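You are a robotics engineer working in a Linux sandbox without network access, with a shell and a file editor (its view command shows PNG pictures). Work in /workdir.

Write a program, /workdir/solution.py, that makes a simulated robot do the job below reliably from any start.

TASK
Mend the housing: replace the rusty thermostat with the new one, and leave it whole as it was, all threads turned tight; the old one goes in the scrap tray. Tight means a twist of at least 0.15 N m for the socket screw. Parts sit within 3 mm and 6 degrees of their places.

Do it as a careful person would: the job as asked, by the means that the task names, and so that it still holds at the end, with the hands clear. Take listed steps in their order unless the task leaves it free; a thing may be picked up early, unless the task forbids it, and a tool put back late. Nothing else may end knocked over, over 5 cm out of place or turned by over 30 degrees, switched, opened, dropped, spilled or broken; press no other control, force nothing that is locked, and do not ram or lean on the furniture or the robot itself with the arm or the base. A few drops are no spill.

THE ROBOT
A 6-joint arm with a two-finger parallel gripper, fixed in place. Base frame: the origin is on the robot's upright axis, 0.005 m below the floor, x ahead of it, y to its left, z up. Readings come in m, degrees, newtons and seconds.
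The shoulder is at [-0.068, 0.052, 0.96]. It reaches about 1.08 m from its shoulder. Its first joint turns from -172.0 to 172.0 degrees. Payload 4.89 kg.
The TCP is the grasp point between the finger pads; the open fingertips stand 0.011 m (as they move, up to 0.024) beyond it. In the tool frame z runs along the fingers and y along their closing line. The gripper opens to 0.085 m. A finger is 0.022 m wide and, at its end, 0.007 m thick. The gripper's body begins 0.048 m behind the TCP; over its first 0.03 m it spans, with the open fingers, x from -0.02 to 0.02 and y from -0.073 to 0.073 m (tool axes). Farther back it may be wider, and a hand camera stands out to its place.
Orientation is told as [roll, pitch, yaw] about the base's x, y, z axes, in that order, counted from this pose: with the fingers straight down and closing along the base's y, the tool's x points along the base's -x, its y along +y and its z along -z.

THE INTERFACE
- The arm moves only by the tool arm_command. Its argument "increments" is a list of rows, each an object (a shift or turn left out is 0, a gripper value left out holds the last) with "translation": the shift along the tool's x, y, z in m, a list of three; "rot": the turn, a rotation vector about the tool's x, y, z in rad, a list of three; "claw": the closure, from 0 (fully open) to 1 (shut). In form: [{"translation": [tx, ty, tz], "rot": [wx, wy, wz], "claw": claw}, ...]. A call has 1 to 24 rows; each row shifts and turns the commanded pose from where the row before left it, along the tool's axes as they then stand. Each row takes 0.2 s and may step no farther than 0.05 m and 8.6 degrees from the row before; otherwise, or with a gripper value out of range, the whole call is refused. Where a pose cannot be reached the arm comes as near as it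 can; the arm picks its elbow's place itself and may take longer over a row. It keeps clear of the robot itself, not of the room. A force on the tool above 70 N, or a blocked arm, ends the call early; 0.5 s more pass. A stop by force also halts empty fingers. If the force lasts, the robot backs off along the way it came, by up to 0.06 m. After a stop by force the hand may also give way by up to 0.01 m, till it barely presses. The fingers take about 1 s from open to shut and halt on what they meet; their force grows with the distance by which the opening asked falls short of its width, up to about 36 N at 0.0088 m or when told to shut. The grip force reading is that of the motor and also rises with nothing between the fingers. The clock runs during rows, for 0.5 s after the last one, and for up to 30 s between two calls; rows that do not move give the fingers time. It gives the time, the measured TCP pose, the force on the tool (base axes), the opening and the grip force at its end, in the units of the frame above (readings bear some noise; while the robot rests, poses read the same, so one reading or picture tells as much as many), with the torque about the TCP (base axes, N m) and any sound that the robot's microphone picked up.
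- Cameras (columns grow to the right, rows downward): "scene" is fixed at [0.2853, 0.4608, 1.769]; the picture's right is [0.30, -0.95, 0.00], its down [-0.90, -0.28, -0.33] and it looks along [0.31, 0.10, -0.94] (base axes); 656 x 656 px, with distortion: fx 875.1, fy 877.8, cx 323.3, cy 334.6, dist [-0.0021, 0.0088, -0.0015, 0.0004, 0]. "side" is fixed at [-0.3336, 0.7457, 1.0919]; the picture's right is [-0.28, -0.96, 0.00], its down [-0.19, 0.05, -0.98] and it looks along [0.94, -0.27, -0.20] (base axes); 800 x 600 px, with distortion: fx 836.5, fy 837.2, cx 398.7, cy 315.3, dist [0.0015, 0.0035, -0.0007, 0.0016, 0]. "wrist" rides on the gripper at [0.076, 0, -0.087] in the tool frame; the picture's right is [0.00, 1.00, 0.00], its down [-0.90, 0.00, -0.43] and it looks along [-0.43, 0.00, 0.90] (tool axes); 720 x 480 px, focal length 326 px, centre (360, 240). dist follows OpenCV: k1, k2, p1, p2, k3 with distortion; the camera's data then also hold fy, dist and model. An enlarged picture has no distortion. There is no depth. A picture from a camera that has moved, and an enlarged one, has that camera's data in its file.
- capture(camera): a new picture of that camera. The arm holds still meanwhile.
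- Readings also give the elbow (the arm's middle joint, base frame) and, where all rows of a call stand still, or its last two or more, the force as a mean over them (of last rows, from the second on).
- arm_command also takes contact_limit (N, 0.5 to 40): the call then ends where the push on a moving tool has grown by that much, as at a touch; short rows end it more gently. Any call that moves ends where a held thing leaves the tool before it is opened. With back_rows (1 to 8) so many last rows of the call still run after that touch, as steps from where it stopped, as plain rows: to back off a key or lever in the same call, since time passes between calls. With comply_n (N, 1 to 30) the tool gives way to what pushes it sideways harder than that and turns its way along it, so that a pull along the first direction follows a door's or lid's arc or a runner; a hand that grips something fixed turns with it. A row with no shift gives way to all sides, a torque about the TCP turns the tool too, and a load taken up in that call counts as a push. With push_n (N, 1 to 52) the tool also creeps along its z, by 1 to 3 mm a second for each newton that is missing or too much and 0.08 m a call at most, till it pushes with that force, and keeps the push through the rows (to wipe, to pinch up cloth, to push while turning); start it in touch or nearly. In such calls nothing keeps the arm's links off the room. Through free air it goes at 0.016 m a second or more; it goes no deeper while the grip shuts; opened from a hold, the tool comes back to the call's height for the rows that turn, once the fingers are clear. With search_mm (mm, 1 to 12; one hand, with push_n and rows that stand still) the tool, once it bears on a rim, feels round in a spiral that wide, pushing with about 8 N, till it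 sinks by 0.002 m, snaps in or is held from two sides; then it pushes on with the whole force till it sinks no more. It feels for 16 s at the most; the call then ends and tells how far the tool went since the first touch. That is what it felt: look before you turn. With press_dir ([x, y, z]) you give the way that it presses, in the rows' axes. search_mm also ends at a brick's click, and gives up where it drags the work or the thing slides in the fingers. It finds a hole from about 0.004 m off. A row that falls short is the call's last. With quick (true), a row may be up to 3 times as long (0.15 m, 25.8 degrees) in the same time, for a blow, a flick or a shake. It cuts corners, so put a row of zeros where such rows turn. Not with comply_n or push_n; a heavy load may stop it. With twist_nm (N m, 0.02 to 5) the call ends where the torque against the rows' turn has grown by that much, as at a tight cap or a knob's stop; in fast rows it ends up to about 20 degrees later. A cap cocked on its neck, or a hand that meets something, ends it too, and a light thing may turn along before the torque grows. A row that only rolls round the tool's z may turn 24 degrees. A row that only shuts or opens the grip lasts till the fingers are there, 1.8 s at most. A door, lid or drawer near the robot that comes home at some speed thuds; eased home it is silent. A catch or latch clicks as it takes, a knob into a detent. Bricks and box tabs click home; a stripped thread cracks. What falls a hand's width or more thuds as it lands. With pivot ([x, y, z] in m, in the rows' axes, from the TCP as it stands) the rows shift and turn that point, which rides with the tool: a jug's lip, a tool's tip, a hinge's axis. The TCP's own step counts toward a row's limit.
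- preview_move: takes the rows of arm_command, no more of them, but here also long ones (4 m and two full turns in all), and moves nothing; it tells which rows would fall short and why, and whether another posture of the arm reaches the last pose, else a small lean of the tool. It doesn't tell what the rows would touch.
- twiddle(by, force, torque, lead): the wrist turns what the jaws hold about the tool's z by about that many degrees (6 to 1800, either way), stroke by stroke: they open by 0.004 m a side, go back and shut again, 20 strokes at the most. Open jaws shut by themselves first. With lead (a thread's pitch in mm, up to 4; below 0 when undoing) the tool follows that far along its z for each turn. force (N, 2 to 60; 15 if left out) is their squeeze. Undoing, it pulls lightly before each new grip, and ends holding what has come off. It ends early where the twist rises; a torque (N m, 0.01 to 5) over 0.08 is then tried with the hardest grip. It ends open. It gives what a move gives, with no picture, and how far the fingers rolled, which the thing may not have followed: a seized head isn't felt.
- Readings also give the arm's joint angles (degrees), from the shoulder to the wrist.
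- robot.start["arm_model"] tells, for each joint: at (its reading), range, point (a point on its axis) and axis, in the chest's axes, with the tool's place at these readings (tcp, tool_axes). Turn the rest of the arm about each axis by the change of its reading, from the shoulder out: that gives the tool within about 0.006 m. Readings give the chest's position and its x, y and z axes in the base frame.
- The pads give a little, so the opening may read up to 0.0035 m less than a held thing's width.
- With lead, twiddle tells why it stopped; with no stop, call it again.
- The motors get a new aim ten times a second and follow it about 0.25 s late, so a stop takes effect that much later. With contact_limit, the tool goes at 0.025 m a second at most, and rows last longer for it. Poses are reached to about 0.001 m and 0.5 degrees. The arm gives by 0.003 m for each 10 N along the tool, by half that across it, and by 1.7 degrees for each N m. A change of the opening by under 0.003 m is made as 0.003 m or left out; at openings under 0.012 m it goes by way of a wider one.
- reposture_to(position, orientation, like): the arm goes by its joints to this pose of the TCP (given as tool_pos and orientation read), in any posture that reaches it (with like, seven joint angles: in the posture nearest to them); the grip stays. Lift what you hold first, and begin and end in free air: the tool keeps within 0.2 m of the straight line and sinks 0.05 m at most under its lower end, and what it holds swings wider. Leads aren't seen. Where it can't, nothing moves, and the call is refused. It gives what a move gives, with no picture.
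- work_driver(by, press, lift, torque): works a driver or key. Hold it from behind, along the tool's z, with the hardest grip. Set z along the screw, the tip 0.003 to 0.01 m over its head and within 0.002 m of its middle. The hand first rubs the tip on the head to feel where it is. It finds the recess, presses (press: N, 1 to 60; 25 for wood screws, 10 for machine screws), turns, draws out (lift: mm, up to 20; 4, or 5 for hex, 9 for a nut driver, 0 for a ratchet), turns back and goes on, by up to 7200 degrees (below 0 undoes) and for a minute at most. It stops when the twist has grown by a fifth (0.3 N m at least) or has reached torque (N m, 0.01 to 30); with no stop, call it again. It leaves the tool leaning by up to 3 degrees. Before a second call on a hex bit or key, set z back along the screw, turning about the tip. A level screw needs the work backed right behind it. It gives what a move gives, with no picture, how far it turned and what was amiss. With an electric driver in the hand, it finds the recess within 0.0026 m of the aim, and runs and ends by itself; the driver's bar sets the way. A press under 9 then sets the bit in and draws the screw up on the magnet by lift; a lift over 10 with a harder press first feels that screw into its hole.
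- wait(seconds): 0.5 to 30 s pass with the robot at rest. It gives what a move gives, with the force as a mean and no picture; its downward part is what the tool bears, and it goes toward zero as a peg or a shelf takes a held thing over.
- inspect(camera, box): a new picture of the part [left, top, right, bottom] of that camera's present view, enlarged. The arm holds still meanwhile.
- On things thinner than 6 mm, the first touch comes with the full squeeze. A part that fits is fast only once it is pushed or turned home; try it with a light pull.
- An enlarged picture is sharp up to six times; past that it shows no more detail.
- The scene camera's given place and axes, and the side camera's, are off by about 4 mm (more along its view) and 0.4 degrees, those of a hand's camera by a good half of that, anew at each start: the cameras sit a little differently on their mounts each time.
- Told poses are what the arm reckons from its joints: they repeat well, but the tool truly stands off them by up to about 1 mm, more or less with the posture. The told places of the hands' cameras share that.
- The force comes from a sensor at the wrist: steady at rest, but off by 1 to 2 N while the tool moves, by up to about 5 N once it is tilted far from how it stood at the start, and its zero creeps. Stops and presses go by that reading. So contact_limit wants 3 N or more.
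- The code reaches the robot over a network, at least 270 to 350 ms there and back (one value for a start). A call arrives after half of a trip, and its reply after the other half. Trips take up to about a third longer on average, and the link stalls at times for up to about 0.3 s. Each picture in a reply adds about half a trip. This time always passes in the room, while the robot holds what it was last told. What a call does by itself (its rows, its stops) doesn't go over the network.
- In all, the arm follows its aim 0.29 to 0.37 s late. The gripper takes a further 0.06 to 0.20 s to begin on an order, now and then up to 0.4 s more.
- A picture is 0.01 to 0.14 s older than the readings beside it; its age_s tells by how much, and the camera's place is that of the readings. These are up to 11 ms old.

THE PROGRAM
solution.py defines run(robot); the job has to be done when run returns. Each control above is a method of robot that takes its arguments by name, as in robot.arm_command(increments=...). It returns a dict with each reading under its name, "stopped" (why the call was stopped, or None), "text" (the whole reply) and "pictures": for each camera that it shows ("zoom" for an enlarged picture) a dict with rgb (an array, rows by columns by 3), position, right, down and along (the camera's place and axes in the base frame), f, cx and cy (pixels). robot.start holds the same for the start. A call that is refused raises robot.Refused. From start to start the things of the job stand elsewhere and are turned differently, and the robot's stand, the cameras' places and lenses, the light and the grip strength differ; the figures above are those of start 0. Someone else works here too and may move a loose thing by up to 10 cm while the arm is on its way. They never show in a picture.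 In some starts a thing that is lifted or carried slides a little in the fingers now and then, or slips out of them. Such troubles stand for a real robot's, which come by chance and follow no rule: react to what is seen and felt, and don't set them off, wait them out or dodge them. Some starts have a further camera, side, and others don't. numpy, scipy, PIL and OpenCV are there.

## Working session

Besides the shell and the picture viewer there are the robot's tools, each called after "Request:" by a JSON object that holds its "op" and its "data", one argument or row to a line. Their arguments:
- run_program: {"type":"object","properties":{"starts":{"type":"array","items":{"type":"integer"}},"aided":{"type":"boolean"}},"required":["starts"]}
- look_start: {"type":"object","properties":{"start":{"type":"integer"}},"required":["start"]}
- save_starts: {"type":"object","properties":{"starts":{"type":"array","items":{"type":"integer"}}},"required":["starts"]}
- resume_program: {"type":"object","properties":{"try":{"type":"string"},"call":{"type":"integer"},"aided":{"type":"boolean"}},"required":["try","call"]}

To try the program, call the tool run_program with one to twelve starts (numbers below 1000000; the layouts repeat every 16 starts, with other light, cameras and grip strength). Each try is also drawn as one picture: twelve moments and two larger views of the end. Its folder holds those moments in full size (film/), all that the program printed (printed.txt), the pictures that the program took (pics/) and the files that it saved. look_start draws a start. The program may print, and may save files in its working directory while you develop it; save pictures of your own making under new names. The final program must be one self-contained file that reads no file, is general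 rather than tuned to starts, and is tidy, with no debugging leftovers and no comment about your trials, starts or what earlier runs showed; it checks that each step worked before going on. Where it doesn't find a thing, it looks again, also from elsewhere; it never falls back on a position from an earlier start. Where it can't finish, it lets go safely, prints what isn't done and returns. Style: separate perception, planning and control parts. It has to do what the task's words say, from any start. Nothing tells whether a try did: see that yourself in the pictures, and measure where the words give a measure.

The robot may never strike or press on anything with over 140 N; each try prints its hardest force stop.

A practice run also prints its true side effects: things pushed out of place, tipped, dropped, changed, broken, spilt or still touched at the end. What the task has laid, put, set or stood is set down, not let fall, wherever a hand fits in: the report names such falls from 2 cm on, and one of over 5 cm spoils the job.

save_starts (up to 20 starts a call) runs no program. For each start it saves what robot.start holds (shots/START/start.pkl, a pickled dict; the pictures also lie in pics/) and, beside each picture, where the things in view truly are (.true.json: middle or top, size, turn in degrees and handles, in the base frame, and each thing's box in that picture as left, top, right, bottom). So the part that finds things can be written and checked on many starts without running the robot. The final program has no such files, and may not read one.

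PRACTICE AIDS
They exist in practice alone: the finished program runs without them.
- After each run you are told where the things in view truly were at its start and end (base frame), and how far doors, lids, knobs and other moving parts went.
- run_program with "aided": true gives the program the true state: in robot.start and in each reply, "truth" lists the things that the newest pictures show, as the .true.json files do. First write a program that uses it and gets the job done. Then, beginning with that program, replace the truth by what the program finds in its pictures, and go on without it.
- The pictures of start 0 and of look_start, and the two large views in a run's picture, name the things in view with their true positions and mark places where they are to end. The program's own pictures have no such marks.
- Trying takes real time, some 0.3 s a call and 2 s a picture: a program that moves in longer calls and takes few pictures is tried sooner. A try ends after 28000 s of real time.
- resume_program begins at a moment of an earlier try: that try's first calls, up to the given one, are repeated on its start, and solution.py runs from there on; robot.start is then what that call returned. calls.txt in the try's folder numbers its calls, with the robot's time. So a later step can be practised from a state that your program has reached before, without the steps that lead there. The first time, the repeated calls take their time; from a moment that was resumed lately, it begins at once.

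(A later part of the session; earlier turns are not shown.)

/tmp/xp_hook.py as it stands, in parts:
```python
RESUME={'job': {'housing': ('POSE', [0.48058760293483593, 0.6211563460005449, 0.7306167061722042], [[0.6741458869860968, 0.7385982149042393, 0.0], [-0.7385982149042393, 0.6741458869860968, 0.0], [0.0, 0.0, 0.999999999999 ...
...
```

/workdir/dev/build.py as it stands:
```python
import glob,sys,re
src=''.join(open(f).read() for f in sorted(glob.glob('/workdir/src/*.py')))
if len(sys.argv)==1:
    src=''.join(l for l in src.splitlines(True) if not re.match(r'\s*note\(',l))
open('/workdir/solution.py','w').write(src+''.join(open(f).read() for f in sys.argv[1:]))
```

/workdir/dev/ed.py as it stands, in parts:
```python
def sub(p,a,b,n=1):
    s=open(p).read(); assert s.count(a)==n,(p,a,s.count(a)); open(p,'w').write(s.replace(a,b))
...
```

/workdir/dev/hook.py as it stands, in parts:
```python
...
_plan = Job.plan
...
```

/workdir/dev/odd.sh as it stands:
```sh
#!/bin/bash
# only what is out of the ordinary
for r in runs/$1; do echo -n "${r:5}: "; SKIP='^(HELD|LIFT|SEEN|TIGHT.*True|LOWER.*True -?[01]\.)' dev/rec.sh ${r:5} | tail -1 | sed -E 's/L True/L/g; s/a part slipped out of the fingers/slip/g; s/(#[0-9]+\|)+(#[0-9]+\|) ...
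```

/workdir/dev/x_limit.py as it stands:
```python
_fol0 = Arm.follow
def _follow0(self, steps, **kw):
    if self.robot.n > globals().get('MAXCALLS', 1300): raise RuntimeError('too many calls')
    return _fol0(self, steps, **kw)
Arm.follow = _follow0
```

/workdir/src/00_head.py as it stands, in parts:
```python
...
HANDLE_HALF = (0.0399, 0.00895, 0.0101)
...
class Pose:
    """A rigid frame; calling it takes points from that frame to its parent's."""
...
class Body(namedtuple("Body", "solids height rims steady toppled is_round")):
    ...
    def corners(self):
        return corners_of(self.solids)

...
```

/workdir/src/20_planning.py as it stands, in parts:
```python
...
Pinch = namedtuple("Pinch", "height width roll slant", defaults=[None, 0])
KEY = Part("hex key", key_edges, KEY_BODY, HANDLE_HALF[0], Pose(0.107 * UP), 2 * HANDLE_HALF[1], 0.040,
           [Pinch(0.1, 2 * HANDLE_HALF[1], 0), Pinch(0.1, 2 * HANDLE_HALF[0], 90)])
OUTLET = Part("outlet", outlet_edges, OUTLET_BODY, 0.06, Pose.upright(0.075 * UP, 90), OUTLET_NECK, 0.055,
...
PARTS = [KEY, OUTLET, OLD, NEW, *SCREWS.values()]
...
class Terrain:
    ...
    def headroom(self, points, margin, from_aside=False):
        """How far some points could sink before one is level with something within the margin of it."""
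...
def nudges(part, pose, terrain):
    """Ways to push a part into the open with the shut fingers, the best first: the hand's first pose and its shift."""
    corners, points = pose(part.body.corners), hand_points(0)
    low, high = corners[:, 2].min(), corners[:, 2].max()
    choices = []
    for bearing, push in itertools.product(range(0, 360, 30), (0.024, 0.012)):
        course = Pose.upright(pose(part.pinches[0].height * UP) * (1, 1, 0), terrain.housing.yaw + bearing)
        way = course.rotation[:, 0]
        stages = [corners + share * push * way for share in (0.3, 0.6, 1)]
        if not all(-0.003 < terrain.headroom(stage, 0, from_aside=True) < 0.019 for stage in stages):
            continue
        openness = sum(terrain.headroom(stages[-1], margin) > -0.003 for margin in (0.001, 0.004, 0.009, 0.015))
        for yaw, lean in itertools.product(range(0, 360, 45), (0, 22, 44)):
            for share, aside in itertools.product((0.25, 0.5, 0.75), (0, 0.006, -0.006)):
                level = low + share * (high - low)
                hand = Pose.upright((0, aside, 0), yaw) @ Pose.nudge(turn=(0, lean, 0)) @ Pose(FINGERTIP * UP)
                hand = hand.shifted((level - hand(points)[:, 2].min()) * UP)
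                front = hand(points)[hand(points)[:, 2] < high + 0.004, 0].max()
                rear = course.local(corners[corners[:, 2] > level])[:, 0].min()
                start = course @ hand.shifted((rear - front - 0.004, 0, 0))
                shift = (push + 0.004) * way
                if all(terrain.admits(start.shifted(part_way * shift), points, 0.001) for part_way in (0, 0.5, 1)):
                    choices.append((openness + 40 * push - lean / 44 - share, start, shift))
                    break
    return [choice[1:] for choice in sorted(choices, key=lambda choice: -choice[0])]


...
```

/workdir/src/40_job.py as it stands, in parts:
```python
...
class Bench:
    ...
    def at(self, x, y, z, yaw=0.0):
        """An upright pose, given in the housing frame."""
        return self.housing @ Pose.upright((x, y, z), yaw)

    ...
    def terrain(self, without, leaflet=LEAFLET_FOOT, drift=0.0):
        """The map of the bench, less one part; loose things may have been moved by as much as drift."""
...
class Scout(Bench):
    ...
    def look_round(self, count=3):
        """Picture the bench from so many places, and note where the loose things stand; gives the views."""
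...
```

```bash
cd /workdir && sed -n 361,440p runs/031_start89/log.txt | cut -c1-260
```

```text
===== 6 seat the new thermostat
255 preview_move {'increments': 2} 
256 t=583.3 arm [5] p=[ -0.33 -79.35 259.7 ] y=90.0 tl=0.1 F=[0.36 0.06 0.4 ] T=[0.03 0.06 0.01] w=85.1 g=0.0 
257 capture {'camera': 'wrist'} 
258 preview_move {'increments': 2} 
259 t=586.3 arm [5] p=[-150.3   -39.92  229.2 ] y=90.0 tl=0.0 F=[0.29 0.13 0.4 ] T=[0.02 0.06 0.01] w=85.1 g=0.1 
260 capture {'camera': 'wrist'} 
261 preview_move {'increments': 4} 
262 t=591.0 arm [9] p=[148.96 -39.85 230.1 ] y=90.0 tl=0.1 F=[-0.13  0.29  0.3 ] T=[-0.04 -0.02  0.01] w=85.1 g=0.1 
263 capture {'camera': 'wrist'} 
264 preview_move {'increments': 2} 
265 t=594.3 arm [5] p=[ -1.57 -80.36 259.6 ] y=90.0 tl=0.0 F=[0.36 0.2  0.2 ] T=[-0.01  0.07 -0.01] w=85.1 g=0.1 
266 capture {'camera': 'wrist'} 
267 preview_move {'increments': 2} 
268 t=598.2 arm [5] p=[-149.3   -39.67  229.8 ] y=90.0 tl=0.1 F=[0.43 0.27 0.  ] T=[-0.01  0.07  0.  ] w=85.1 g=0.0 
269 capture {'camera': 'wrist'} 
270 preview_move {'increments': 3} 
271 t=602.9 arm [9] p=[149.25 -39.72 230.2 ] y=90.0 tl=0.1 F=[ 0.28 -0.01  0.3 ] T=[0.02 0.06 0.  ] w=85.1 g=0.1 
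272 capture {'camera': 'wrist'} 
273 preview_move {'increments': 1} 
274 t=605.9 arm [3] p=[ 97.75 -70.35 174.8 ] y=90.0 tl=0.0 F=[0.45 0.69 0.5 ] T=[-0.07  0.08  0.  ] w=85.1 g=0.1 
275 inspect {'camera': 'wrist', 'box': [270, 75, 440, 236]} 
276 preview_move {'increments': 9} 
277 preview_move {'increments': 11} 
278 preview_move {'increments': 9} 
279 t=610.5 arm [9] p=[ 98.58 -99.82 174.9 ] y=25.7 tl=0.2 F=[ 0.37  0.48 -0.3 ] T=[-0.05  0.07  0.  ] w=30.3 g=0.0 
280 t=612.5 arm [5] p=[ 99.01 -99.83  86.7 ] y=25.8 tl=0.1 F=[ 0.28 -0.01  0.6 ] T=[0.02 0.04 0.01] w=30.3 g=0.0 
281 inspect {'camera': 'wrist', 'box': [272, 180, 439, 332]} 
SEEN new thermostat [ 0.19 -0.34 -0.51] -0.2 0.78
282 t=616.4 arm [11, 4.0] p=[ 99.36 -99.78  65.  ] y=25.8 tl=0.1 F=[0.15 0.28 0.3 ] T=[-0.01  0.02  0.01] w=30.3 g=0.1 
283 t=618.7 arm [3] p=[ 99.3 -99.7  65.2] y=25.8 tl=0.1 F=[0.02 0.23 0.42] T=[-0.04  0.01  0.01] w=11.8 g=40.1 
284 t=620.5 arm [4, 10] p=[ 99.23 -99.63  75.4 ] y=25.8 tl=0.1 F=[ 0.36  0.2  -1.1 ] T=[-0.02  0.05 -0.01] w=11.8 g=39.7 
      * new thermostat [ 98.74 -99.54  38.7 ] yaw 26 tilt 0 [ 9.7 66.7]
285 preview_move {'increments': 12} 
286 t=623.4 arm [12] p=[ 41.32 -41.76 141.7 ] y=10.8 tl=0.3 F=[ 0.35 -0.08 -0.1 ] T=[ 0.05  0.07 -0.01] w=0.0 g=29.0 stopped in row 8: the held thing left the tool; the commanded pose is now the measured one
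      * new thermostat [  81.13 -170.33   24.7 ] yaw 48 tilt 125 [-21.3  71.7]
TROUBLE a part slipped out of the fingers
287 t=625.1 arm [3] p=[ 41.26 -41.69 141.7 ] y=10.9 tl=0.2 F=[ 0.54 -0.3   0.01] T=[0.05 0.09 0.  ] w=0.0 g=29.6  heard=thud, thud
      * new thermostat [ -65.12 -620.37 -706.3 ] yaw 53 tilt 154 [-748.3 -664.3]
288 t=627.4 arm [3] p=[ 41.26 -41.69 141.7 ] y=10.9 tl=0.2 F=[ 0.53 -0.32  0.04] T=[0.05 0.08 0.  ] w=30.0 g=0.0 
      * new thermostat [-176.96 -639.39 -715.3 ] yaw -170 tilt 71 [-751.3 -678.3]
289 preview_move {'increments': 1} 
290 preview_move {'increments': 1} 
291 t=629.8 arm [3] p=[ 41.3  -42.33 175.3 ] y=10.9 tl=0.2 F=[0.15 0.28 0.  ] T=[-0.02  0.04 -0.01] w=30.0 g=0.3 
292 preview_move {'increments': 10} 
293 t=633.2 arm [10] p=[ -0.22 -80.2  260.6 ] y=90.2 tl=0.2 F=[ 0.43  0.12 -0.2 ] T=[-0.    0.08  0.  ] w=85.1 g=0.1 
294 capture {'camera': 'wrist'} 
295 preview_move {'increments': 2} 
296 t=636.6 arm [5] p=[-149.66  -39.73  230.  ] y=90.0 tl=0.2 F=[0.36 0.06 0.3 ] T=[0.03 0.06 0.  ] w=85.1 g=0.0 
297 capture {'camera': 'wrist'} 
298 preview_move {'increments': 3} 
299 t=640.5 arm [9] p=[150.46 -39.56 229.9 ] y=90.0 tl=0.2 F=[-0.06  0.36 -0.1 ] T=[-0.06  0.    0.01] w=85.1 g=0.0 
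300 capture {'camera': 'wrist'} 
301 preview_move {'increments': 13} 
302 t=646.8 arm [13] p=[ -2.1  -83.17 175.4 ] y=-9.9 tl=0.4 F=[0.08 0.21 0.4 ] T=[-0.01  0.02  0.  ] w=85.1 g=0.1 
303 inspect {'camera': 'wrist', 'box': [285, 221, 423, 347]} 
304 preview_move {'increments': 8} 
305 t=650.4 arm [8] p=[  28.98 -168.3   175.5 ] y=50.3 tl=0.3 F=[ 0.09  0.49 -0.2 ] T=[-0.06  0.02  0.  ] w=85.1 g=0.3 
306 inspect {'camera': 'wrist', 'box': [272, 208, 438, 353]} 
307 preview_move {'increments': 6} 
308 t=653.6 arm [6] p=[ 87.14 -59.18 175.2 ] y=89.9 tl=0.1 F=[ 0.01  0.28 -0.1 ] T=[-0.04 -0.01  0.01] w=85.1 g=0.1 
309 inspect {'camera': 'wrist', 'box': [278, 56, 438, 214]} 
310 preview_move {'increments': 6} 
311 t=656.9 arm [6] p=[ 144.98 -167.92  175.1 ] y=130.0 tl=0.1 F=[0.3  0.41 0.5 ] T=[-0.05  0.07  0.  ] w=85.1 g=0.0 
312 inspect {'camera': 'wrist', 'box': [273, 206, 441, 352]} 
313 preview_move {'increments': 8} 
314 t=660.5 arm [8] p=[175.59 -83.06 175.6 ] y=-169.9 tl=0.1 F=[ 0.5   0.05 -0.3 ] T=[0.02 0.07 0.  ] w=85.1 g=0.1 
315 inspect {'camera': 'wrist', 'box': [287, 218, 432, 347]} 
FOUND new thermostat [ 87. -99.   6.] [ 62.33 -81.55  24.05] 60 0.19
316 preview_move {'increments': 13} 
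317 t=691.1 arm [24] p=[ 56.49 -77.73 175.4 ] y=5.4 tl=0.3 F=[0.37 0.48 0.3 ] T=[-0.04  0.07  0.  ] w=85.1 g=0.0 
318 t=692.6 arm [2] p=[ 46.15 -77.76 175.7 ] y=-10.0 tl=0.3 F=[0.29 0.27 0.4 ] T=[-0.01  0.04  0.  ] w=85.1 g=0.1 
319 inspect {'camera': 'wrist', 'box': [285, 220, 423, 346]} 
320 preview_move {'increments': 8} 
321 t=696.1 arm [8] p=[  77.   -161.89  175.9 ] y=50.1 tl=0.2 F=[0.46 0.83 0.2 ] T=[-0.1   0.08 -0.01] w=85.1 g=0.2 
322 inspect {'camera': 'wrist', 'box': [272, 207, 438, 352]} 
323 preview_move {'increments': 6} 
324 t=699.4 arm [6] p=[135.   -53.04 175.1 ] y=90.1 tl=0.2 F=[0.07 0.07 0.1 ] T=[0. 0. 0.] w=85.1 g=0.0 
325 inspect {'camera': 'wrist', 'box': [278, 55, 437, 214]} 
326 preview_move {'increments': 6} 
```

```bash
cd /workdir && ls runs | sed 's/_start.*//' | uniq -c | tr '\n' ' '; echo; for f in runs/02[0-9]_*/log.txt runs/03*_*/log.txt; do if ! grep -q FUMBLE $f; then awk -v f=$f '/^=====/{s=$2} /left the tool/{l=$0; getline n; sub(/ F=.*/,"",l); print substr(f,6,12), "#" s, l, "|", n}' $f; fi; done | sed -E 's/ +/ /g' | cut -c1-200
```

```text
      1 002       1 003       1 004       1 005       1 006       1 007       1 008       1 009       1 010       1 011      12 012       4 013       1 014       4 015       1 016      12 017      10 018       1 019       3 020       4 021      12 022       6 023       1 024       6 025      12 026      12 027       1 028       1 029      12 030       6 031 
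022_start39/ #3 118 t=371.0 arm [21] p=[ 56.63 -35.83 116.19] y=18.1 tl=0.1 | * socket screw [ 81.87 -138.12 5.29] yaw 120 tilt 81 [-4.71 15.29]
022_start39/ #4 234 t=568.1 arm [13] p=[ 0.03 -0.11 157.29] y=89.7 tl=0.1 | DROPPED
022_start43/ #2 75 t=206.7 arm [24] p=[ 97.92 -33.88 65.7 ] y=141.0 tl=0.2 | * socket screw [ 89.03 -26.06 14.2 ] yaw -46 tilt 0 [ 0.2 28.2]
022_start48/ #10 315 t=828.0 arm [24] p=[ 77.81 -30.25 96.41] y=143.7 tl=0.2 | * socket screw [ 97.3 -61.94 5.71] yaw 18 tilt 81 [-6.29 16.71]
022_start52/ #5 167 t=445.9 arm [13, 10] p=[ -0.37 -0.44 128.59] y=0.1 tl=0.3 | * rusty thermostat [-0.11 0.42 53.39] yaw 7 tilt 0 [24.39 81.39]
022_start54/ #6 217 t=540.1 arm [24, 4.0] p=[ 1.03 -0.65 105.18] y=-179.7 tl=1.0 | * new thermostat [-0.48 0.15 52.58] yaw -179 tilt 0 [24.58 81.58]
022_start54/ #6 218 t=541.0 arm [3] p=[ 0.96 -0.71 105.28] y=-179.7 tl=1.1 | * new thermostat [-0.48 0.15 52.58] yaw -179 tilt 0 [24.58 81.58]
022_start55/ #7 271 t=613.6 arm [12] p=[ -0.88 -72.15 155.92] y=90.3 tl=0.1 | * water outlet [ 0.98 -115.19 36.12] yaw -2 tilt 0 [ 0.12 72.12]
026_start56/ #4 148 t=478.2 arm [15] p=[ 16.03 -79.74 155.08] y=90.1 tl=0.0 | * new thermostat [ -1.92 -200.87 22.28] yaw 152 tilt 78 [-13.72 58.28]
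026_start59/ #2 76 t=209.4 arm [24] p=[129.61 9.87 92.71] y=80.6 tl=0.1 | * socket screw [117.31 9.77 14.11] yaw -99 tilt 0 [ 0.11 28.11]
026_start59/ #4 185 t=473.6 arm [15] p=[ -22. -114.49 153.71] y=89.8 tl=0.2 | * new thermostat [ 123.92 -172.07 29.11] yaw -142 tilt 0 [ 0.11 57.11]
026_start60/ #2 76 t=211.1 arm [24] p=[98.21 5.83 75.69] y=133.0 tl=0.2 | * socket screw [108.8 3.58 4.39] yaw -99 tilt 81 [-6.61 16.39]
026_start60/ #4 269 t=632.8 arm [13] p=[ -16.48 -124.16 141.09] y=89.9 tl=0.2 | * water outlet [ -35.42 -114.42 35.39] yaw -9 tilt 0 [-0.61 71.39]
026_start60/ #8 440 t=925.4 arm [21] p=[ 45.82 -41.61 119.59] y=-0.1 tl=0.1 | * socket screw [52.49 -8. 12.39] yaw -10 tilt 80 [ 2.39 23.39]
026_start60/ #8 518 t=1058.3 arm [24] p=[ 83.67 -151.29 50.59] y=96.3 tl=1.4 | * socket screw [ 85.44 -137.27 4.39] yaw -18 tilt 81 [-5.61 15.39]
027_start71/ #5 419 t=827.1 arm [24] p=[ 302.6 -107.96 84.29] y=90.1 tl=0.2 | * rusty thermostat [ 316.98 -100.84 27.89] yaw 106 tilt 0 [-0.11 56.89]
027_start72/ #4 148 t=428.0 arm [16] p=[109.95 -61.05 153.8 ] y=90.3 tl=0.2 | * water outlet [ 89.36 -43.41 49.1 ] yaw -6 tilt 18 [ -4.9 102.1]
027_start73/ #7 268 t=645.7 arm [19] p=[ -48.18 -122.33 119.39] y=89.9 tl=0.2 | * water outlet [ -79.3 -134.77 36.59] yaw -4 tilt 0 [ 0.59 72.59]
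027_start73/ #8 318 t=727.5 arm [21] p=[103.41 -9.35 82.89] y=-0.0 tl=0.1 | * socket screw [ 96.44 -37.6 5.59] yaw -35 tilt 81 [-4.41 15.59]
027_start73/ #8 356 t=797.6 arm [11] p=[156.83 -96.7 39.99] y=21.7 tl=6.2 | * socket screw [119.55 -80.25 5.59] yaw -120 tilt 81 [-4.41 15.59]
027_start74/ #8 298 t=699.3 arm [6, 10] p=[146.9 15.15 68.11] y=0.1 tl=0.4 | * socket screw [147.83 15.3 18.41] yaw -16 tilt 0 [ 4.41 32.41]
027_start74/ #14 484 t=1226.6 arm [18] p=[211.59 1.17 174.31] y=1.1 tl=0.3 | * hex key [198.89 -26.4 24.41] yaw 15 tilt 68 [-33.59 81.41]
027_start75/ #3 121 t=364.0 arm [21] p=[145.02 13.73 78.52] y=0.3 tl=0.5 | * socket screw [118.01 -1.53 13.22] yaw -14 tilt 0 [-0.78 27.22]
030_start71/ #2 84 t=210.1 arm [24] p=[ 99.18 -34.6 64.19] y=139.1 tl=0.1 | * socket screw [109.62 -7.27 4.99] yaw 106 tilt 80 [-6.01 16.99]
030_start83/ #8 306 t=697.2 arm [6, 10] p=[146.21 15.8 66.91] y=0.2 tl=0.2 | * socket screw [147.26 16.45 18.61] yaw 0 tilt 0 [ 4.61 32.61]
030_start84/ #7 276 t=595.8 arm [19] p=[ -35.13 -125.45 96.4 ] y=90.2 tl=0.2 | * water outlet [ -75.03 -136.31 35.8 ] yaw 2 tilt 0 [-0.2 71.8]
030_start87/ #10 396 t=895.7 arm [24] p=[ 72.66 -25.62 111.11] y=149.1 tl=0.3 | * socket screw [ 88.84 -39.93 13.81] yaw -82 tilt 3 [-1.19 27.81]
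031_start88/ #8 304 t=631.6 arm [21] p=[-28.1 -64.6 117.6] y=-0.1 tl=0.3 | * socket screw [-10.3 -71.98 13.1 ] yaw 51 tilt 1 [-0.9 27.1]
031_start89/ #2 87 t=221.1 arm [24] p=[108.75 7.28 114.6 ] y=115.6 tl=0.3 | * socket screw [99.29 5.88 13.7 ] yaw -67 tilt 0 [-0.3 27.7]
031_start89/ #6 286 t=623.4 arm [12] p=[ 41.32 -41.76 141.7 ] y=10.8 tl=0.3 | * new thermostat [ 81.13 -170.33 24.7 ] yaw 48 tilt 125 [-21.3 71.7]
031_start90/ #3 143 t=390.6 arm [21] p=[ 47.19 -42. 116.41] y=20.1 tl=0.1 | * socket screw [ -69.18 -169.66 5.41] yaw 139 tilt 80 [-5.59 17.41]
031_start90/ #4 257 t=561.1 arm [15] p=[-19.36 -29.66 177.21] y=89.9 tl=0.0 | * water outlet [-0.06 -0.8 94.41] yaw 3 tilt 0 [ 58.41 130.41]
031_start91/ #9 362 t=814.0 arm [24] p=[ 78.12 -31.13 96.4 ] y=143.4 tl=0.2 | * socket screw [ 93.85 -45.96 13.6 ] yaw -111 tilt 0 [-0.4 27.6]
```

```bash
cd /workdir && python3 dev/build.py dev/hook.py dev/x_fumble.py dev/x_limit.py && cat dev/x_screws.py; cat dev/rec.sh
```

```text
def _exp(job):
    arm = job.arm
    job.survey(); job.persist(job.turn_key); job.persist(lambda: job.remove_screw(1))
    rng = np.random.default_rng(int(abs(job.housing.position[0]) * 1e7))
    part = SCREWS[1]
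    for i in range(4):
        note('=====', 20 + i, 'trial')
        state = {'go': True}
        def step():
            if state['go']:
                state['go'] = False
                job.take(part); job.lift(0.018)
                T = job.terrain(part)
                while True:
                    x, y = rng.uniform(0.05, 0.13) * rng.choice([1, 1, -1]), rng.uniform(-0.075, 0.04)
                    if T.headroom(job.housing([(x, y, 0.009)]), 0.009) > 0: break
                job.hover(job.at(x, y, 0.09, rng.uniform(0, 180)))
                pts = np.concatenate([hand_points(0.03), job.held(corners_of(part.body.solids))])
                goal = arm.aim @ Pose((0, 0, -0.03)) @ Pose.nudge(turn=(0, rng.choice([-22, 22]), 0)) @ Pose((0, 0, 0.03))
                arm.move(goal); arm.move(goal.shifted((0.008 - T.headroom(goal(pts), 0.004)) * UP), stride=0.01)
                arm.set_fingers(0.028); arm.move(arm.aim.shifted(0.04 * UP))
                note('FUMBLE', np.array([x, y]) * 1000)
                raise Dropped('fumbled')
            return job.remove_screw(1)
        job.persist(step)
        print('ok', end=' ')
Job.plan = lambda self: [('exp', lambda: _exp(self))]
#!/bin/bash
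# compact story of the recoveries
for r in "$@"; do echo "--- $r"; grep -E "^(=====|[A-Z]{4,})" runs/$r/log.txt | grep -vE "${SKIP:-^(HELD|LIFT|TIGHT)}" | sed -E 's/^FOUND.* (0\.[0-2][0-9]?|0\.3[0-2]?)$/f/; s/^FOUND [a-z ]*\[[^]]*\]/F/; s/^SEEN [a-z ]*\[[^]]*\] [^ ]*/S/; s/^LOWER [a-z ]*/L /; s/^(PINCH [^ ]*) \[[^]]*\]/\1/; s/ +/ /g; s/\[ /[/; s/^===== ([0-9]+).*/#\1/; s/ thermostat//; s/ screw//; s/hex //; /^(F |FUMBLE)/s/\.[0-9]*([] ])/\1/g' | tr '\n' '|'; echo; done
```

Request:
{"op": "run_program", "data": {
  "starts": [97,101,103,109,98,100],
  "aided": true
}}

```text
start 97: the program ran to its end; ended at 1442 s after 610 calls; force stops 0; side effects: none; picture: runs/032_start97/film.png
truly, at the start (base frame, m): new thermostat middle [0.528, 0.585, 0.763], turned 42.0 degrees; water outlet middle [0.669, 0.618, 0.828], turned -52.0 degrees; socket screw middle [0.639, 0.656, 0.799], turned -52.0 degrees; socket screw middle [0.698, 0.58, 0.799], turned -52.0 degrees; rusty thermostat middle [0.669, 0.618, 0.787], turned -52.0 degrees; scrap top [0.479, 0.72, 0.738], turned -69.0 degrees
truly, at the end (base frame, m): new thermostat middle [0.669, 0.618, 0.787], turned 128.0 degrees; water outlet middle [0.669, 0.618, 0.828], turned -52.0 degrees; socket screw middle [0.639, 0.656, 0.799], turned 133.0 degrees; socket screw middle [0.698, 0.58, 0.799], turned -103.0 degrees; rusty thermostat middle [0.475, 0.714, 0.767], turned -34.0 degrees; scrap top [0.479, 0.72, 0.738], turned -69.0 degrees; hex key middle [0.816, 0.455, 0.807], turned -52.0 degrees; scrap tray middle [0.479, 0.72, 0.752], turned -69.0 degrees; leaflet middle [0.813, 0.837, 0.867], turned -65.0 degrees
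Done.

start 101: the program crashed; ended at 2664 s after 1306 calls; force stops 0; side effects: none; picture: runs/032_start101/film.png
truly, at the start (base frame, m): new thermostat middle [0.553, 0.583, 0.765], turned -50.0 degrees; water outlet middle [0.62, 0.647, 0.83], turned -47.0 degrees; socket screw middle [0.587, 0.682, 0.801], turned -47.0 degrees; socket screw middle [0.652, 0.612, 0.801], turned -47.0 degrees; scrap top [0.535, 0.791, 0.74], turned -38.0 degrees
truly, at the end (base frame, m): new thermostat middle [0.62, 0.647, 0.789], turned -47.0 degrees; water outlet middle [0.62, 0.647, 0.83], turned -47.0 degrees; socket screw middle [0.587, 0.682, 0.801], turned -97.0 degrees; socket screw middle [0.652, 0.612, 0.801], turned 38.0 degrees; rusty thermostat middle [0.535, 0.807, 0.764], turned 55.0 degrees; scrap top [0.535, 0.791, 0.74], turned -38.0 degrees; hex key middle [0.779, 0.496, 0.809], turned 43.0 degrees; scrap tray middle [0.535, 0.791, 0.754], turned -38.0 degrees; leaflet middle [0.864, 0.797, 0.869], turned -60.0 degrees
Traceback (most recent call last):
  File "solution.py", line 1936, in run
    _run(_Proxy(robot))
    ~~~~^^^^^^^^^^^^^^^
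  File "solution.py", line 1852, in run
    step()
    ~~~~^^
  File "solution.py", line 1929, in g
    f()
    ~^^
  File "solution.py", line 1827, in <lambda>
    return lambda: self.persist(lambda: step(*details))
                   ~~~~~~~~~~~~^^^^^^^^^^^^^^^^^^^^^^^^
  File "solution.py", line 1662, in persist
    if step():
       ~~~~^^
  File "solution.py", line 1827, in <lambda>
    return lambda: self.persist(lambda: step(*details))
                                        ~~~~^^^^^^^^^^
  File "solution.py", line 1791, in fit_screw
    return self.run_down(side, THREAD_LENGTH)
           ~~~~~~~~~~~~~^^^^^^^^^^^^^^^^^^^^^
  File "solution.py", line 1778, in run_down
    lift = self.screw_lift(side)
  File "solution.py", line 1278, in screw_lift
    arm.move(above, stride=0.01)
    ~~~~~~~~^^^^^^^^^^^^^^^^^^^^
  File "solution.py", line 1086, in move
    stopped = self.follow(self.steps_through(route, stride, opening))
  File "solution.py", line 1968, in _follow0
    if self.robot.n > globals().get('MAXCALLS', 1300): raise RuntimeError('too many calls')
                                                       ^^^^^^^^^^^^^^^^^^^^^^^^^^^^^^^^^^^^
RuntimeError: too many calls

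start 103: the program ran to its end; ended at 2848 s after 1296 calls; force stops 0; side effects: th outlet on the floor; picture: runs/032_start103/film.png
truly, at the start (base frame, m): new thermostat middle [0.365, 0.74, 0.763], turned 125.0 degrees; water outlet middle [0.512, 0.673, 0.828], turned -49.0 degrees; socket screw middle [0.48, 0.709, 0.799], turned -49.0 degrees; socket screw middle [0.543, 0.637, 0.799], turned -49.0 degrees; rusty thermostat middle [0.512, 0.673, 0.787], turned -49.0 degrees; scrap top [0.414, 0.9, 0.738], turned -34.0 degrees
truly, at the end (base frame, m): new thermostat middle [0.512, 0.674, 0.787], turned 131.0 degrees; water outlet middle [0.113, 0.286, 0.03], turned -94.0 degrees; socket screw middle [0.62, 0.572, 0.752], turned -63.0 degrees; socket screw middle [0.639, 0.55, 0.752], turned 128.0 degrees; rusty thermostat middle [0.411, 0.901, 0.767], turned -115.0 degrees; scrap top [0.414, 0.9, 0.738], turned -34.0 degrees; hex key middle [0.665, 0.515, 0.807], turned 41.0 degrees; leaflet middle [0.723, 0.74, 0.867], turned -38.0 degrees; scrap tray middle [0.414, 0.9, 0.752], turned -34.0 degrees
Stopped: the outlet could not be found and stood up.  Not done: put the outlet back; put the left screw in; put the right screw in; tighten the left screw; tighten the right screw; put the key back; take the hand away.

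start 109: the program crashed; ended at 2171 s after 1301 calls; force stops 0; side effects: none; picture: runs/032_start109/film.png
truly, at the start (base frame, m): new thermostat middle [0.4, 0.702, 0.76], turned 145.0 degrees; water outlet middle [0.443, 0.791, 0.826], turned -43.0 degrees; socket screw middle [0.408, 0.824, 0.797], turned -43.0 degrees; socket screw middle [0.478, 0.758, 0.797], turned -43.0 degrees; rusty thermostat middle [0.443, 0.791, 0.784], turned -43.0 degrees; scrap top [0.234, 0.889, 0.736], turned -73.0 degrees
truly, at the end (base frame, m): new thermostat middle [0.443, 0.791, 0.784], turned 140.0 degrees; water outlet middle [0.443, 0.791, 0.826], turned -43.0 degrees; socket screw middle [0.408, 0.824, 0.797], turned -167.0 degrees; socket screw middle [0.478, 0.758, 0.797], turned -116.0 degrees; rusty thermostat middle [0.231, 0.881, 0.764], turned 165.0 degrees; hex key middle [0.613, 0.651, 0.805], turned 136.0 degrees; leaflet middle [0.56, 1.077, 0.865], turned -27.0 degrees
Traceback (most recent call last):
  File "solution.py", line 1936, in run
    _run(_Proxy(robot))
    ~~~~^^^^^^^^^^^^^^^
  File "solution.py", line 1852, in run
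    step()
    ~~~~^^
  File "solution.py", line 1929, in g
    f()
    ~^^
  File "solution.py", line 1827, in <lambda>
    return lambda: self.persist(lambda: step(*details))
                   ~~~~~~~~~~~~^^^^^^^^^^^^^^^^^^^^^^^^
  File "solution.py", line 1662, in persist
    if step():
       ~~~~^^
  File "solution.py", line 1827, in <lambda>
    return lambda: self.persist(lambda: step(*details))
                                        ~~~~^^^^^^^^^^
  File "solution.py", line 1708, in tighten
    self.key_over(side)
    ~~~~~~~~~~~~~^^^^^^
  File "solution.py", line 1696, in key_over
    self.take(KEY)
    ~~~~~~~~~^^^^^
  File "solution.py", line 1407, in take
    self.travel(place.shifted(sink * UP) @ part.grip, part.opening)
    ~~~~~~~~~~~^^^^^^^^^^^^^^^^^^^^^^^^^^^^^^^^^^^^^^^^^^^^^^^^^^^^
  File "solution.py", line 1236, in travel
    self.arm.move(goal, stride=0.02)
    ~~~~~~~~~~~~~^^^^^^^^^^^^^^^^^^^
  File "solution.py", line 1086, in move
    stopped = self.follow(self.steps_through(route, stride, opening))
  File "solution.py", line 1968, in _follow0
    if self.robot.n > globals().get('MAXCALLS', 1300): raise RuntimeError('too many calls')
                                                       ^^^^^^^^^^^^^^^^^^^^^^^^^^^^^^^^^^^^
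RuntimeError: too many calls

start 98: the program crashed; ended at 2368 s after 1302 calls; force stops 0; side effects: none; picture: runs/032_start98/film.png
truly, at the start (base frame, m): new thermostat middle [0.395, 0.596, 0.772], turned 148.0 degrees; water outlet middle [0.476, 0.677, 0.837], turned -40.0 degrees; socket screw middle [0.439, 0.708, 0.808], turned -40.0 degrees; socket screw middle [0.513, 0.646, 0.808], turned -40.0 degrees; rusty thermostat middle [0.476, 0.677, 0.796], turned -40.0 degrees; scrap top [0.286, 0.832, 0.747], turned -26.0 degrees
truly, at the end (base frame, m): new thermostat middle [0.476, 0.677, 0.796], turned 140.0 degrees; water outlet middle [0.476, 0.677, 0.837], turned -40.0 degrees; socket screw middle [0.439, 0.708, 0.808], turned -54.0 degrees; socket screw middle [0.513, 0.646, 0.808], turned -131.0 degrees; rusty thermostat middle [0.281, 0.826, 0.776], turned 161.0 degrees; scrap top [0.286, 0.832, 0.747], turned -26.0 degrees; hex key middle [0.435, 0.832, 0.752], turned 140.0 degrees; leaflet middle [0.622, 0.901, 0.876], turned -50.0 degrees; scrap tray middle [0.286, 0.832, 0.761], turned -26.0 degrees
Traceback (most recent call last):
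  File "solution.py", line 1936, in run
    _run(_Proxy(robot))
    ~~~~^^^^^^^^^^^^^^^
  File "solution.py", line 1852, in run
    step()
    ~~~~^^
  File "solution.py", line 1929, in g
    f()
    ~^^
  File "solution.py", line 1827, in <lambda>
    return lambda: self.persist(lambda: step(*details))
                   ~~~~~~~~~~~~^^^^^^^^^^^^^^^^^^^^^^^^
  File "solution.py", line 1662, in persist
    if step():
       ~~~~^^
  File "solution.py", line 1827, in <lambda>
    return lambda: self.persist(lambda: step(*details))
                                        ~~~~^^^^^^^^^^
  File "solution.py", line 1708, in tighten
    self.key_over(side)
    ~~~~~~~~~~~~~^^^^^^
  File "solution.py", line 1696, in key_over
    self.take(KEY)
    ~~~~~~~~~^^^^^
  File "solution.py", line 1405, in take
    place = place or self.locate(part)
                     ~~~~~~~~~~~^^^^^^
  File "solution.py", line 1625, in locate
    if self.pick_up(part, pose):
       ~~~~~~~~~~~~^^^^^^^^^^^^
  File "solution.py", line 1594, in pick_up
    self.nudge(part, pose)
    ~~~~~~~~~~^^^^^^^^^^^^
  File "solution.py", line 1572, in nudge
    self.reach_in(hand, 0)
    ~~~~~~~~~~~~~^^^^^^^^^
  File "solution.py", line 1561, in reach_in
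    self.travel(hand @ STAND_OFF, opening)
    ~~~~~~~~~~~^^^^^^^^^^^^^^^^^^^^^^^^^^^
  File "solution.py", line 1235, in travel
    self.arm.move(self.overhead(goal), opening=opening)
    ~~~~~~~~~~~~~^^^^^^^^^^^^^^^^^^^^^^^^^^^^^^^^^^^^^^
  File "solution.py", line 1086, in move
    stopped = self.follow(self.steps_through(route, stride, opening))
  File "solution.py", line 1968, in _follow0
    if self.robot.n > globals().get('MAXCALLS', 1300): raise RuntimeError('too many calls')
                                                       ^^^^^^^^^^^^^^^^^^^^^^^^^^^^^^^^^^^^
RuntimeError: too many calls

start 100: the program ran to its end; ended at 1700 s after 907 calls; force stops 0; side effects: none; picture: runs/032_start100/film.png
truly, at the start (base frame, m): new thermostat middle [0.495, 0.503, 0.759], turned 59.0 degrees; water outlet middle [0.533, 0.608, 0.824], turned -46.0 degrees; socket screw middle [0.5, 0.643, 0.795], turned -46.0 degrees; socket screw middle [0.566, 0.574, 0.795], turned -46.0 degrees; rusty thermostat middle [0.533, 0.608, 0.783], turned -46.0 degrees; scrap top [0.339, 0.745, 0.734], turned -79.0 degrees
truly, at the end (base frame, m): new thermostat middle [0.533, 0.609, 0.783], turned 134.0 degrees; water outlet middle [0.533, 0.608, 0.824], turned -47.0 degrees; socket screw middle [0.5, 0.643, 0.795], turned -42.0 degrees; socket screw middle [0.671, 0.499, 0.753], turned 136.0 degrees; rusty thermostat middle [0.33, 0.738, 0.763], turned -23.0 degrees; scrap top [0.337, 0.746, 0.734], turned -79.0 degrees; hex key middle [0.695, 0.46, 0.803], turned 43.0 degrees; scrap tray middle [0.337, 0.746, 0.748], turned -79.0 degrees; leaflet middle [0.634, 0.88, 0.863], turned -33.0 degrees
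Stopped: the right screw could not be found and stood up.  Not done: put the right screw in; tighten the left screw; tighten the right screw; put the key back; take the hand away.
```

```bash
cd /workdir && W=2600 dev/odd.sh '032_*'
```

```text
032_start100: #4|FUMBLE route outlet [-97 1 102 ]|TROUBLE fumbled|F [-105 66 41] 17 0.47|PINCH 0.034 0 hand 17 161 236 0|TROUBLE a place is out of the arm's reach|#5|FUMBLE lower rusty [-232 -55 33]|TROUBLE fumbled|F [-1 2 53 ] 13 0.35|F [-233 -56 32] 0 0.87|#6|FUMBLE lower new [0 0 65]|TROUBLE fumbled|f|F [-0 0 51] 0 0.53|#9|FUMBLE lift right [177 14 21 ]|TROUBLE fumbled|F [173 24 21 ] 72 0.44|F [173 24 21] 73 0.45|F [174 24 21] 73 0.43|F [173 24 21] 72 0.46|F [174 24 21] 73 0.44|F [173 24 21] 72 0.45|F [174 24 21] 73 0.41|f|f|f|f|f|f|f|f|f|
032_start101: #2|FUMBLE lower right [176 14 20]|TROUBLE fumbled|F [177 15 17] 0 0.54|PINCH 0.013 9 hand 9 8 46 0|F [219 -139 14 ] 0 0.7|#4|FUMBLE route outlet [-210 -61 54]|TROUBLE fumbled|F [0 -1 82] 3 0.41|F [-238 -158 25] 104 0.38|F [0 0 83] 0 0.42|f|f|f|f|F [-0 1 83] 3 0.4|F [-238 -158 25] 105 0.39|F [-0 0 84] 1 0.46|f|f|f|f|F [0 -1 82] 4 0.41|F [-239 -158 27] 108 0.39|F [0 -0 83 ] 0 0.44|f|f|f|f|PINCH 0.034 63 hand 45 93 95 0|#5|FUMBLE route rusty [-121 18 37]|TROUBLE fumbled|F [-174 46 27] 132 0.76|#7|FUMBLE lower outlet [-0 0 84]|TROUBLE fumbled|f|f|f|F [-0 0 93] 1 0.59|#8|FUMBLE lower left [-47 -0 71]|TROUBLE fumbled|f|F [-47 -0 72] 0 0.56|#9|FUMBLE lift right [176 14 18]|TROUBLE fumbled|f|f|F [177 15 14 ] 0 0.52|PINCH 0.013 9 hand 9 9 33 0|L -3.3|F [170 -140 14 ] 0 0.79|
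032_start103: #2|FUMBLE lift right [48 -0 76]|TROUBLE fumbled|F [48 0 72] 1 0.52|#4|FUMBLE route outlet [38 -33 103]|TROUBLE fumbled|F [32 -101 36 ] 0 0.58|#5|TROUBLE slip|f|f|F [-0 0 56] 0 0.47|f|f|F [-0 0 56] 0 0.47|#6|FUMBLE route new [-113 -27 26]|TROUBLE fumbled|#7|FUMBLE route outlet [0 -13 101]|TROUBLE fumbled|f|f|f|f|f|f|f|f|F [-0 -2 82] 6 0.39|F [-3 11 27] 156 0.39|f|f|f|f|f|f|f|f|f|f|F [0 -8 82] 16 0.35|F [-4 4 31] 167 0.36|f|f|PINCH 0.034 0 hand 16 93 238 0|f|f|F [0 -3 82] 7 0.37|f|f|f|f|F [-0 -2 82] 7 0.39|F [-0 5 23] 171 0.57|f|f|
032_start109: #2|FUMBLE route right [144 11 47]|TROUBLE fumbled|F [63 101 5] 81 0.57|PINCH 0.013 81 hand 15 195 94 21|F [249 -139 5] 81 0.46|PINCH 0.013 45 hand 36 2 161 0|F [210 -139 13] 0 0.84|#3|FUMBLE route left [90 10 68]|TROUBLE fumbled|f|F [67 9 22 ] 0 0.63|PINCH 0.013 36 hand 36 21 62 2|F [230 -139 14 ] 0 0.86|EASED 2.1|#4|FUMBLE lower outlet [-79 -149 10]|TROUBLE fumbled|#5|FUMBLE lift rusty [-0 0 35]|TROUBLE fumbled|f|F [-0 -0 56] 1 0.49|F [0 -0 57 ] 1 0.47|#6|L 5.5|EASED -0.4|#8|FUMBLE lower left [-47 -0 71]|TROUBLE fumbled|f|F [-48 0 72] 2 0.57|#9|FUMBLE route right [151 -21 29]|TROUBLE fumbled|F [159 -9 17] 1 0.61|#10|FUMBLE route key [153 -10 39]|TROUBLE fumbled|F [120 -45 54] 180 0.83|PINCH 0.0179 135 hand 45 101 26 0|F [169 -139 39] 90 0.83|PINCH 0.0179 45 hand 45 4 22 0|f|F [220 14 72] 2 0.73|
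032_start97: #6|FUMBLE route new [-68 -64 54]|TROUBLE fumbled|#7|FUMBLE lower outlet [-0 -0 81]|TROUBLE fumbled|f|F [0 -0 93] 1 0.51|#8|FUMBLE route left [-34 -39 83]|TROUBLE fumbled|F [-21 -149 5] 81 0.47|PINCH 0.013 45 hand 36 143 163 0|F [150 -159 13] 0 0.8|L 2.2|EASED 2.0|#13|
032_start98: #3|FUMBLE route left [-43 -13 105 ]|TROUBLE fumbled|F [-47 -0 72 ] 0 0.57|#5|FUMBLE lift rusty [0 -0 62 ]|TROUBLE fumbled|F [-0 -0 57] 0 0.46|#6|FUMBLE route new [-7 -88 54 ]|TROUBLE fumbled|#7|FUMBLE route outlet [70 -104 37 ]|TROUBLE fumbled|#9|FUMBLE lift right [176 14 22 ]|TROUBLE fumbled|f|f|F [176 15 17 ] 3 0.63|PINCH 0.013 9 hand 9 -6 45 0|F [170 -141 13] 0 0.84|#10|FUMBLE route key [-42 -13 107 ]|TROUBLE fumbled|F [-137 21 9] 90 0.76|NUDGE [0. 28. 0.] 0 90|F [-127 38 9] 90 0.76|NUDGE [0. 28. 0.] 0 90|F [-126 61 9] 90 0.77|NUDGE [-8. 13.86 0. ] 0 -15|F [-126 61 9] 90 0.74|NUDGE [-8. 13.86 0. ] 0 30|F [-129 65 9] 90 0.76|NUDGE [-8. 13.86 0. ] 0 120|F [-129 65 9] 90 0.76|NUDGE [-8. 13.86 0. ] 22 120|TROUBLE a place is out of the arm's reach|F [-131 67 9] 90 0.78|NUDGE [-8. 13.86 0. ] 0 120|F [-131 67 9] 90 0.76|NUDGE [-8. 13.86 0. ] 22 165|F [-131 67 9 ] 90 0.77|NUDGE [-8. 13.86 0. ] 22 210|F [-132 69 9] 90 0.75|NUDGE [-8. 13.86 0. ] 0 -15|F [-132 70 9] 90 0.76|NUDGE [-8. 13.86 0. ] 0 30|F [-138 74 9] 90 0.78|NUDGE [0. 28. 0.] 0 90|F [-131 93 9] 90 0.75|NUDGE [-8. 13.86 0. ] 0 120|
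```

```bash
cd /workdir && cat dev/xp.py; cat dev/ed.py; ls dev; grep -n -B4 -A8 "FUMBLE lift right" runs/032_start100/log.txt | cut -c1-200; grep -n -B2 -A8 "FUMBLE route hex" runs/032_start98/log.txt | cut -c1-200
```

```text
"""xp.py RUN INDEX [experiment.py] [stop]: build a solution that resumes with the state of a step"""
import sys,subprocess
run,idx=sys.argv[1],int(sys.argv[2])
st=[eval(l.replace('np.float64','float')) for l in open(f'/workdir/runs/{run}/states.txt')]
s=[x for x in st if x['index']==idx][-1]
if len(sys.argv)>4: s['stop']=int(sys.argv[4])
t=f'RESUME={s!r}\n'
if len(sys.argv)>3 and sys.argv[3]!='-':
    t+=open(sys.argv[3]).read()+'''
_plan3=Job.plan
def _plan4(self):
    _plan3(self); self.arm.forget_aim()
    return [('experiment',lambda: experiment(self))]
Job.plan=_plan4
'''
open('/tmp/xp_hook.py','w').write(t)
subprocess.run(['python3','/workdir/dev/build.py','/workdir/dev/hook.py','/tmp/xp_hook.py'],check=True)
print(s['name'],'call',s['call'])
def sub(p,a,b,n=1):
    s=open(p).read(); assert s.count(a)==n,(p,a,s.count(a)); open(p,'w').write(s.replace(a,b))
def between(p,a,b,new):
    s=open(p).read(); i=s.index(a); j=s.index(b,i) if b else len(s); open(p,'w').write(s[:i]+new+s[j:])
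J='src/40_job.py'; P='src/20_planning.py'; C='src/30_control.py'; V='src/10_perception.py'; H='src/00_head.py'
base.py
build.py
calib.pkl
ed.py
geom.py
geom2.py
geom3.py
hook.py
lib.py
mont.py
odd.sh
rec.sh
sec.sh
showfall.py
sum.sh
t1.py
t2.py
t_chg.py
t_fall.py
t_feas.py
t_land.py
t_out.py
t_out2.py
t_out3.py
t_views.py
vis0.py
x_drops.py
x_fumble.py
x_lean.py
x_limit.py
x_screws.py
x_seat.py
x_track.py
x_wring.py
xp.py
719-527 t=1176.2 arm [3] p=[176.76  14.36  48.9 ] y=0.1 tl=0.1 F=[ 0.19 -0.31  0.62] T=[0.06 0.   0.03] w=13.2 g=38.6 
720-      * socket screw [177.18  14.65  18.4 ] yaw 176 tilt 1 [ 4.4 32.4]
721-528 t=1178.5 arm [7] p=[177.04  14.51  66.5 ] y=0.1 tl=0.1 F=[-0.06 -0.35 -0.1 ] T=[ 0.06 -0.04  0.02] w=24.8 g=0.0 
722-      * socket screw [174.15  24.49  23.4 ] yaw -178 tilt 74 [10.4 35.4]
723:FUMBLE lift right screw [177.12  14.51  21.  ]
724-529 t=1180.0 arm [3] p=[177.19  14.37 107.3 ] y=0.1 tl=0.1 F=[ 0.   0.  -0.3] T=[ 0.02 -0.02  0.01] w=24.8 g=0.1 
725-TROUBLE fumbled
726-530 t=1182.0 arm [3] p=[177.18  14.51 107.2 ] y=0.1 tl=0.1 F=[-0.03  0.03 -0.41] T=[ 0.01 -0.02  0.01] w=0.0 g=30.7 
727-531 t=1183.9 arm [3] p=[177.18  14.51 107.2 ] y=0.1 tl=0.1 F=[-0.04  0.04 -0.37] T=[-0.01 -0.01  0.01] w=20.0 g=0.0 
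728-532 preview_move {'increments': 1} 
729-533 preview_move {'increments': 1} 
730-534 t=1186.4 arm [4] p=[176.76  14.5  174.9 ] y=0.1 tl=0.1 F=[ 0.36 -0.35  0.1 ] T=[0.06 0.02 0.02] w=20.0 g=0.0 
731-535 preview_move {'increments': 12} 
989-      * rusty thermostat [-245.56  -10.02   32.4 ] yaw -159 tilt 0 [ 3.4 60.4]
990-      * hex key [-136.49   10.65   24.4 ] yaw -163 tilt 93 [ 0.4 49.4]
991:FUMBLE route hex key [-42.42 -13.71 107.6 ]
992-760 t=1436.1 arm [3] p=[-43.38 -12.6  255.  ] y=89.9 tl=0.2 F=[-0.03  0.5  -0.2 ] T=[-0.08  0.01 -0.02] w=30.1 g=0.0  heard=thud
993-      * hex key [-138.29   22.17    8.4 ] yaw -165 tilt 90 [-0.6 17.4]
994-TROUBLE fumbled
995-761 t=1438.3 arm [3] p=[-43.31 -12.68 254.9 ] y=89.9 tl=0.2 F=[-0.05  0.5  -0.21] T=[-0.06 -0.   -0.03] w=0.0 g=20.7 
996-762 t=1440.5 arm [3] p=[-43.31 -12.68 254.9 ] y=89.9 tl=0.2 F=[-0.05  0.5  -0.22] T=[-0.08  0.04 -0.02] w=39.9 g=0.1 
997-763 preview_move {'increments': 1} 
998-764 t=1443.1 arm [3] p=[  0.38 -79.89 260.3 ] y=89.9 tl=0.1 F=[-0.74  0.42  0.1 ] T=[-0.08 -0.08 -0.03] w=85.1 g=0.0 
999-765 capture {'camera': 'wrist'} 
```

```bash
cd /workdir && python3 - <<'E'
exec(open('dev/ed.py').read())
sub(P,"[Pinch(0.1, 2 * HANDLE_HALF[1], 0), Pinch(0.1, 2 * HANDLE_HALF[0], 90)])","[Pinch(0.1, 2 * HANDLE_HALF[1], 0), Pinch(0.1, 2 * HANDLE_HALF[0], 90), Pinch(0.075, 0.0165, 90)])")
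sub(P,"""    low, high = corners[:, 2].min(), corners[:, 2].max()
    choices = []
    for bearing, push""","""    low, high = corners[:, 2].min(), corners[:, 2].max()
    sunk = np.clip(terrain.headroom(corners, 0, from_aside=True), -0.005, 0) - 0.003
    choices = []
    for bearing, push""")
sub(P,"if not all(-0.003 < terrain.headroom(stage, 0, from_aside=True) < 0.019 for stage in stages):","if not all(sunk < terrain.headroom(stage, 0, from_aside=True) < 0.019 for stage in stages):")
sub(P,"terrain.headroom(stages[-1], margin) > -0.003 for margin in (0.001, 0.004, 0.009, 0.015))","terrain.headroom(stages[-1], margin) > sunk for margin in (0.001, 0.004, 0.009, 0.015, 0.03))")
E
cat > dev/x_fallen.py <<'E'
def experiment(job):
    part = [p for p in PARTS if p.name == FALLEN[0]][0]
    job.places[part.name] = None
    job.hints = [job.at(*FALLEN[1]) @ Pose(-part.body.middle)]
    job.rounds = [job.look_round()]
    name, step = _plan(job)[RESUME['index']]
    step()
E
(echo "FALLEN=('right screw',(0.174,0.024,0.022))"; cat dev/x_fallen.py) > /tmp/e.py; python3 dev/xp.py 032_start100 9 /tmp/e.py; sed -n '530,533p' runs/032_start100/calls.txt | cut -c1-100; sed -n '761,764p' runs/032_start98/calls.txt | cut -c1-100
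```

```text
put the right screw in call 509
530 1182.0 s arm_command
531 1183.9 s arm_command
532 1184.3 s preview_move
533 1184.6 s preview_move
761 1438.3 s arm_command
762 1440.5 s arm_command
763 1440.9 s preview_move
764 1443.1 s arm_command
```

Request:
{"op": "resume_program", "data": {
  "try": "runs/032_start100",
  "call": 531,
  "aided": true
}}

```text
start 100: the program ran to its end; ended at 1814 s after 367 calls; force stops 0; side effects: none; picture: runs/033_start100/film.png
truly, at the start (base frame, m): new thermostat middle [0.495, 0.503, 0.759], turned 59.0 degrees; water outlet middle [0.533, 0.608, 0.824], turned -46.0 degrees; socket screw middle [0.5, 0.643, 0.795], turned -46.0 degrees; socket screw middle [0.566, 0.574, 0.795], turned -46.0 degrees; rusty thermostat middle [0.533, 0.608, 0.783], turned -46.0 degrees; scrap top [0.339, 0.745, 0.734], turned -79.0 degrees
truly, at the end (base frame, m): new thermostat middle [0.533, 0.609, 0.783], turned 134.0 degrees; water outlet middle [0.533, 0.608, 0.824], turned -47.0 degrees; socket screw middle [0.5, 0.643, 0.795], turned -42.0 degrees; socket screw middle [0.566, 0.574, 0.795], turned 124.0 degrees; rusty thermostat middle [0.33, 0.738, 0.763], turned -23.0 degrees; scrap top [0.337, 0.746, 0.734], turned -79.0 degrees; hex key middle [0.695, 0.46, 0.803], turned 43.0 degrees; scrap tray middle [0.337, 0.746, 0.748], turned -79.0 degrees; leaflet middle [0.634, 0.88, 0.863], turned -33.0 degrees
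Done.
```

```bash
cd /workdir && W=2600 dev/odd.sh '033_*'; (echo "FALLEN=('hex key',(-0.137,0.021,0.009))"; cat dev/x_fallen.py) > /tmp/e.py; python3 dev/xp.py 032_start98 10 /tmp/e.py
```

```text
033_start100: f|F [219 14 52] 178 0.39|F [174 24 21] 70 0.43|f|f|f|f|f|F [218 14 52] 179 0.37|f|f|NUDGE [-24.25 14. 0. ] 22 150|F [158 28 21] 79 0.49|PINCH 0.013 45 hand 34 137 5 0|f|F [168 -140 13] 0 0.85|
tighten the left screw call 737
```

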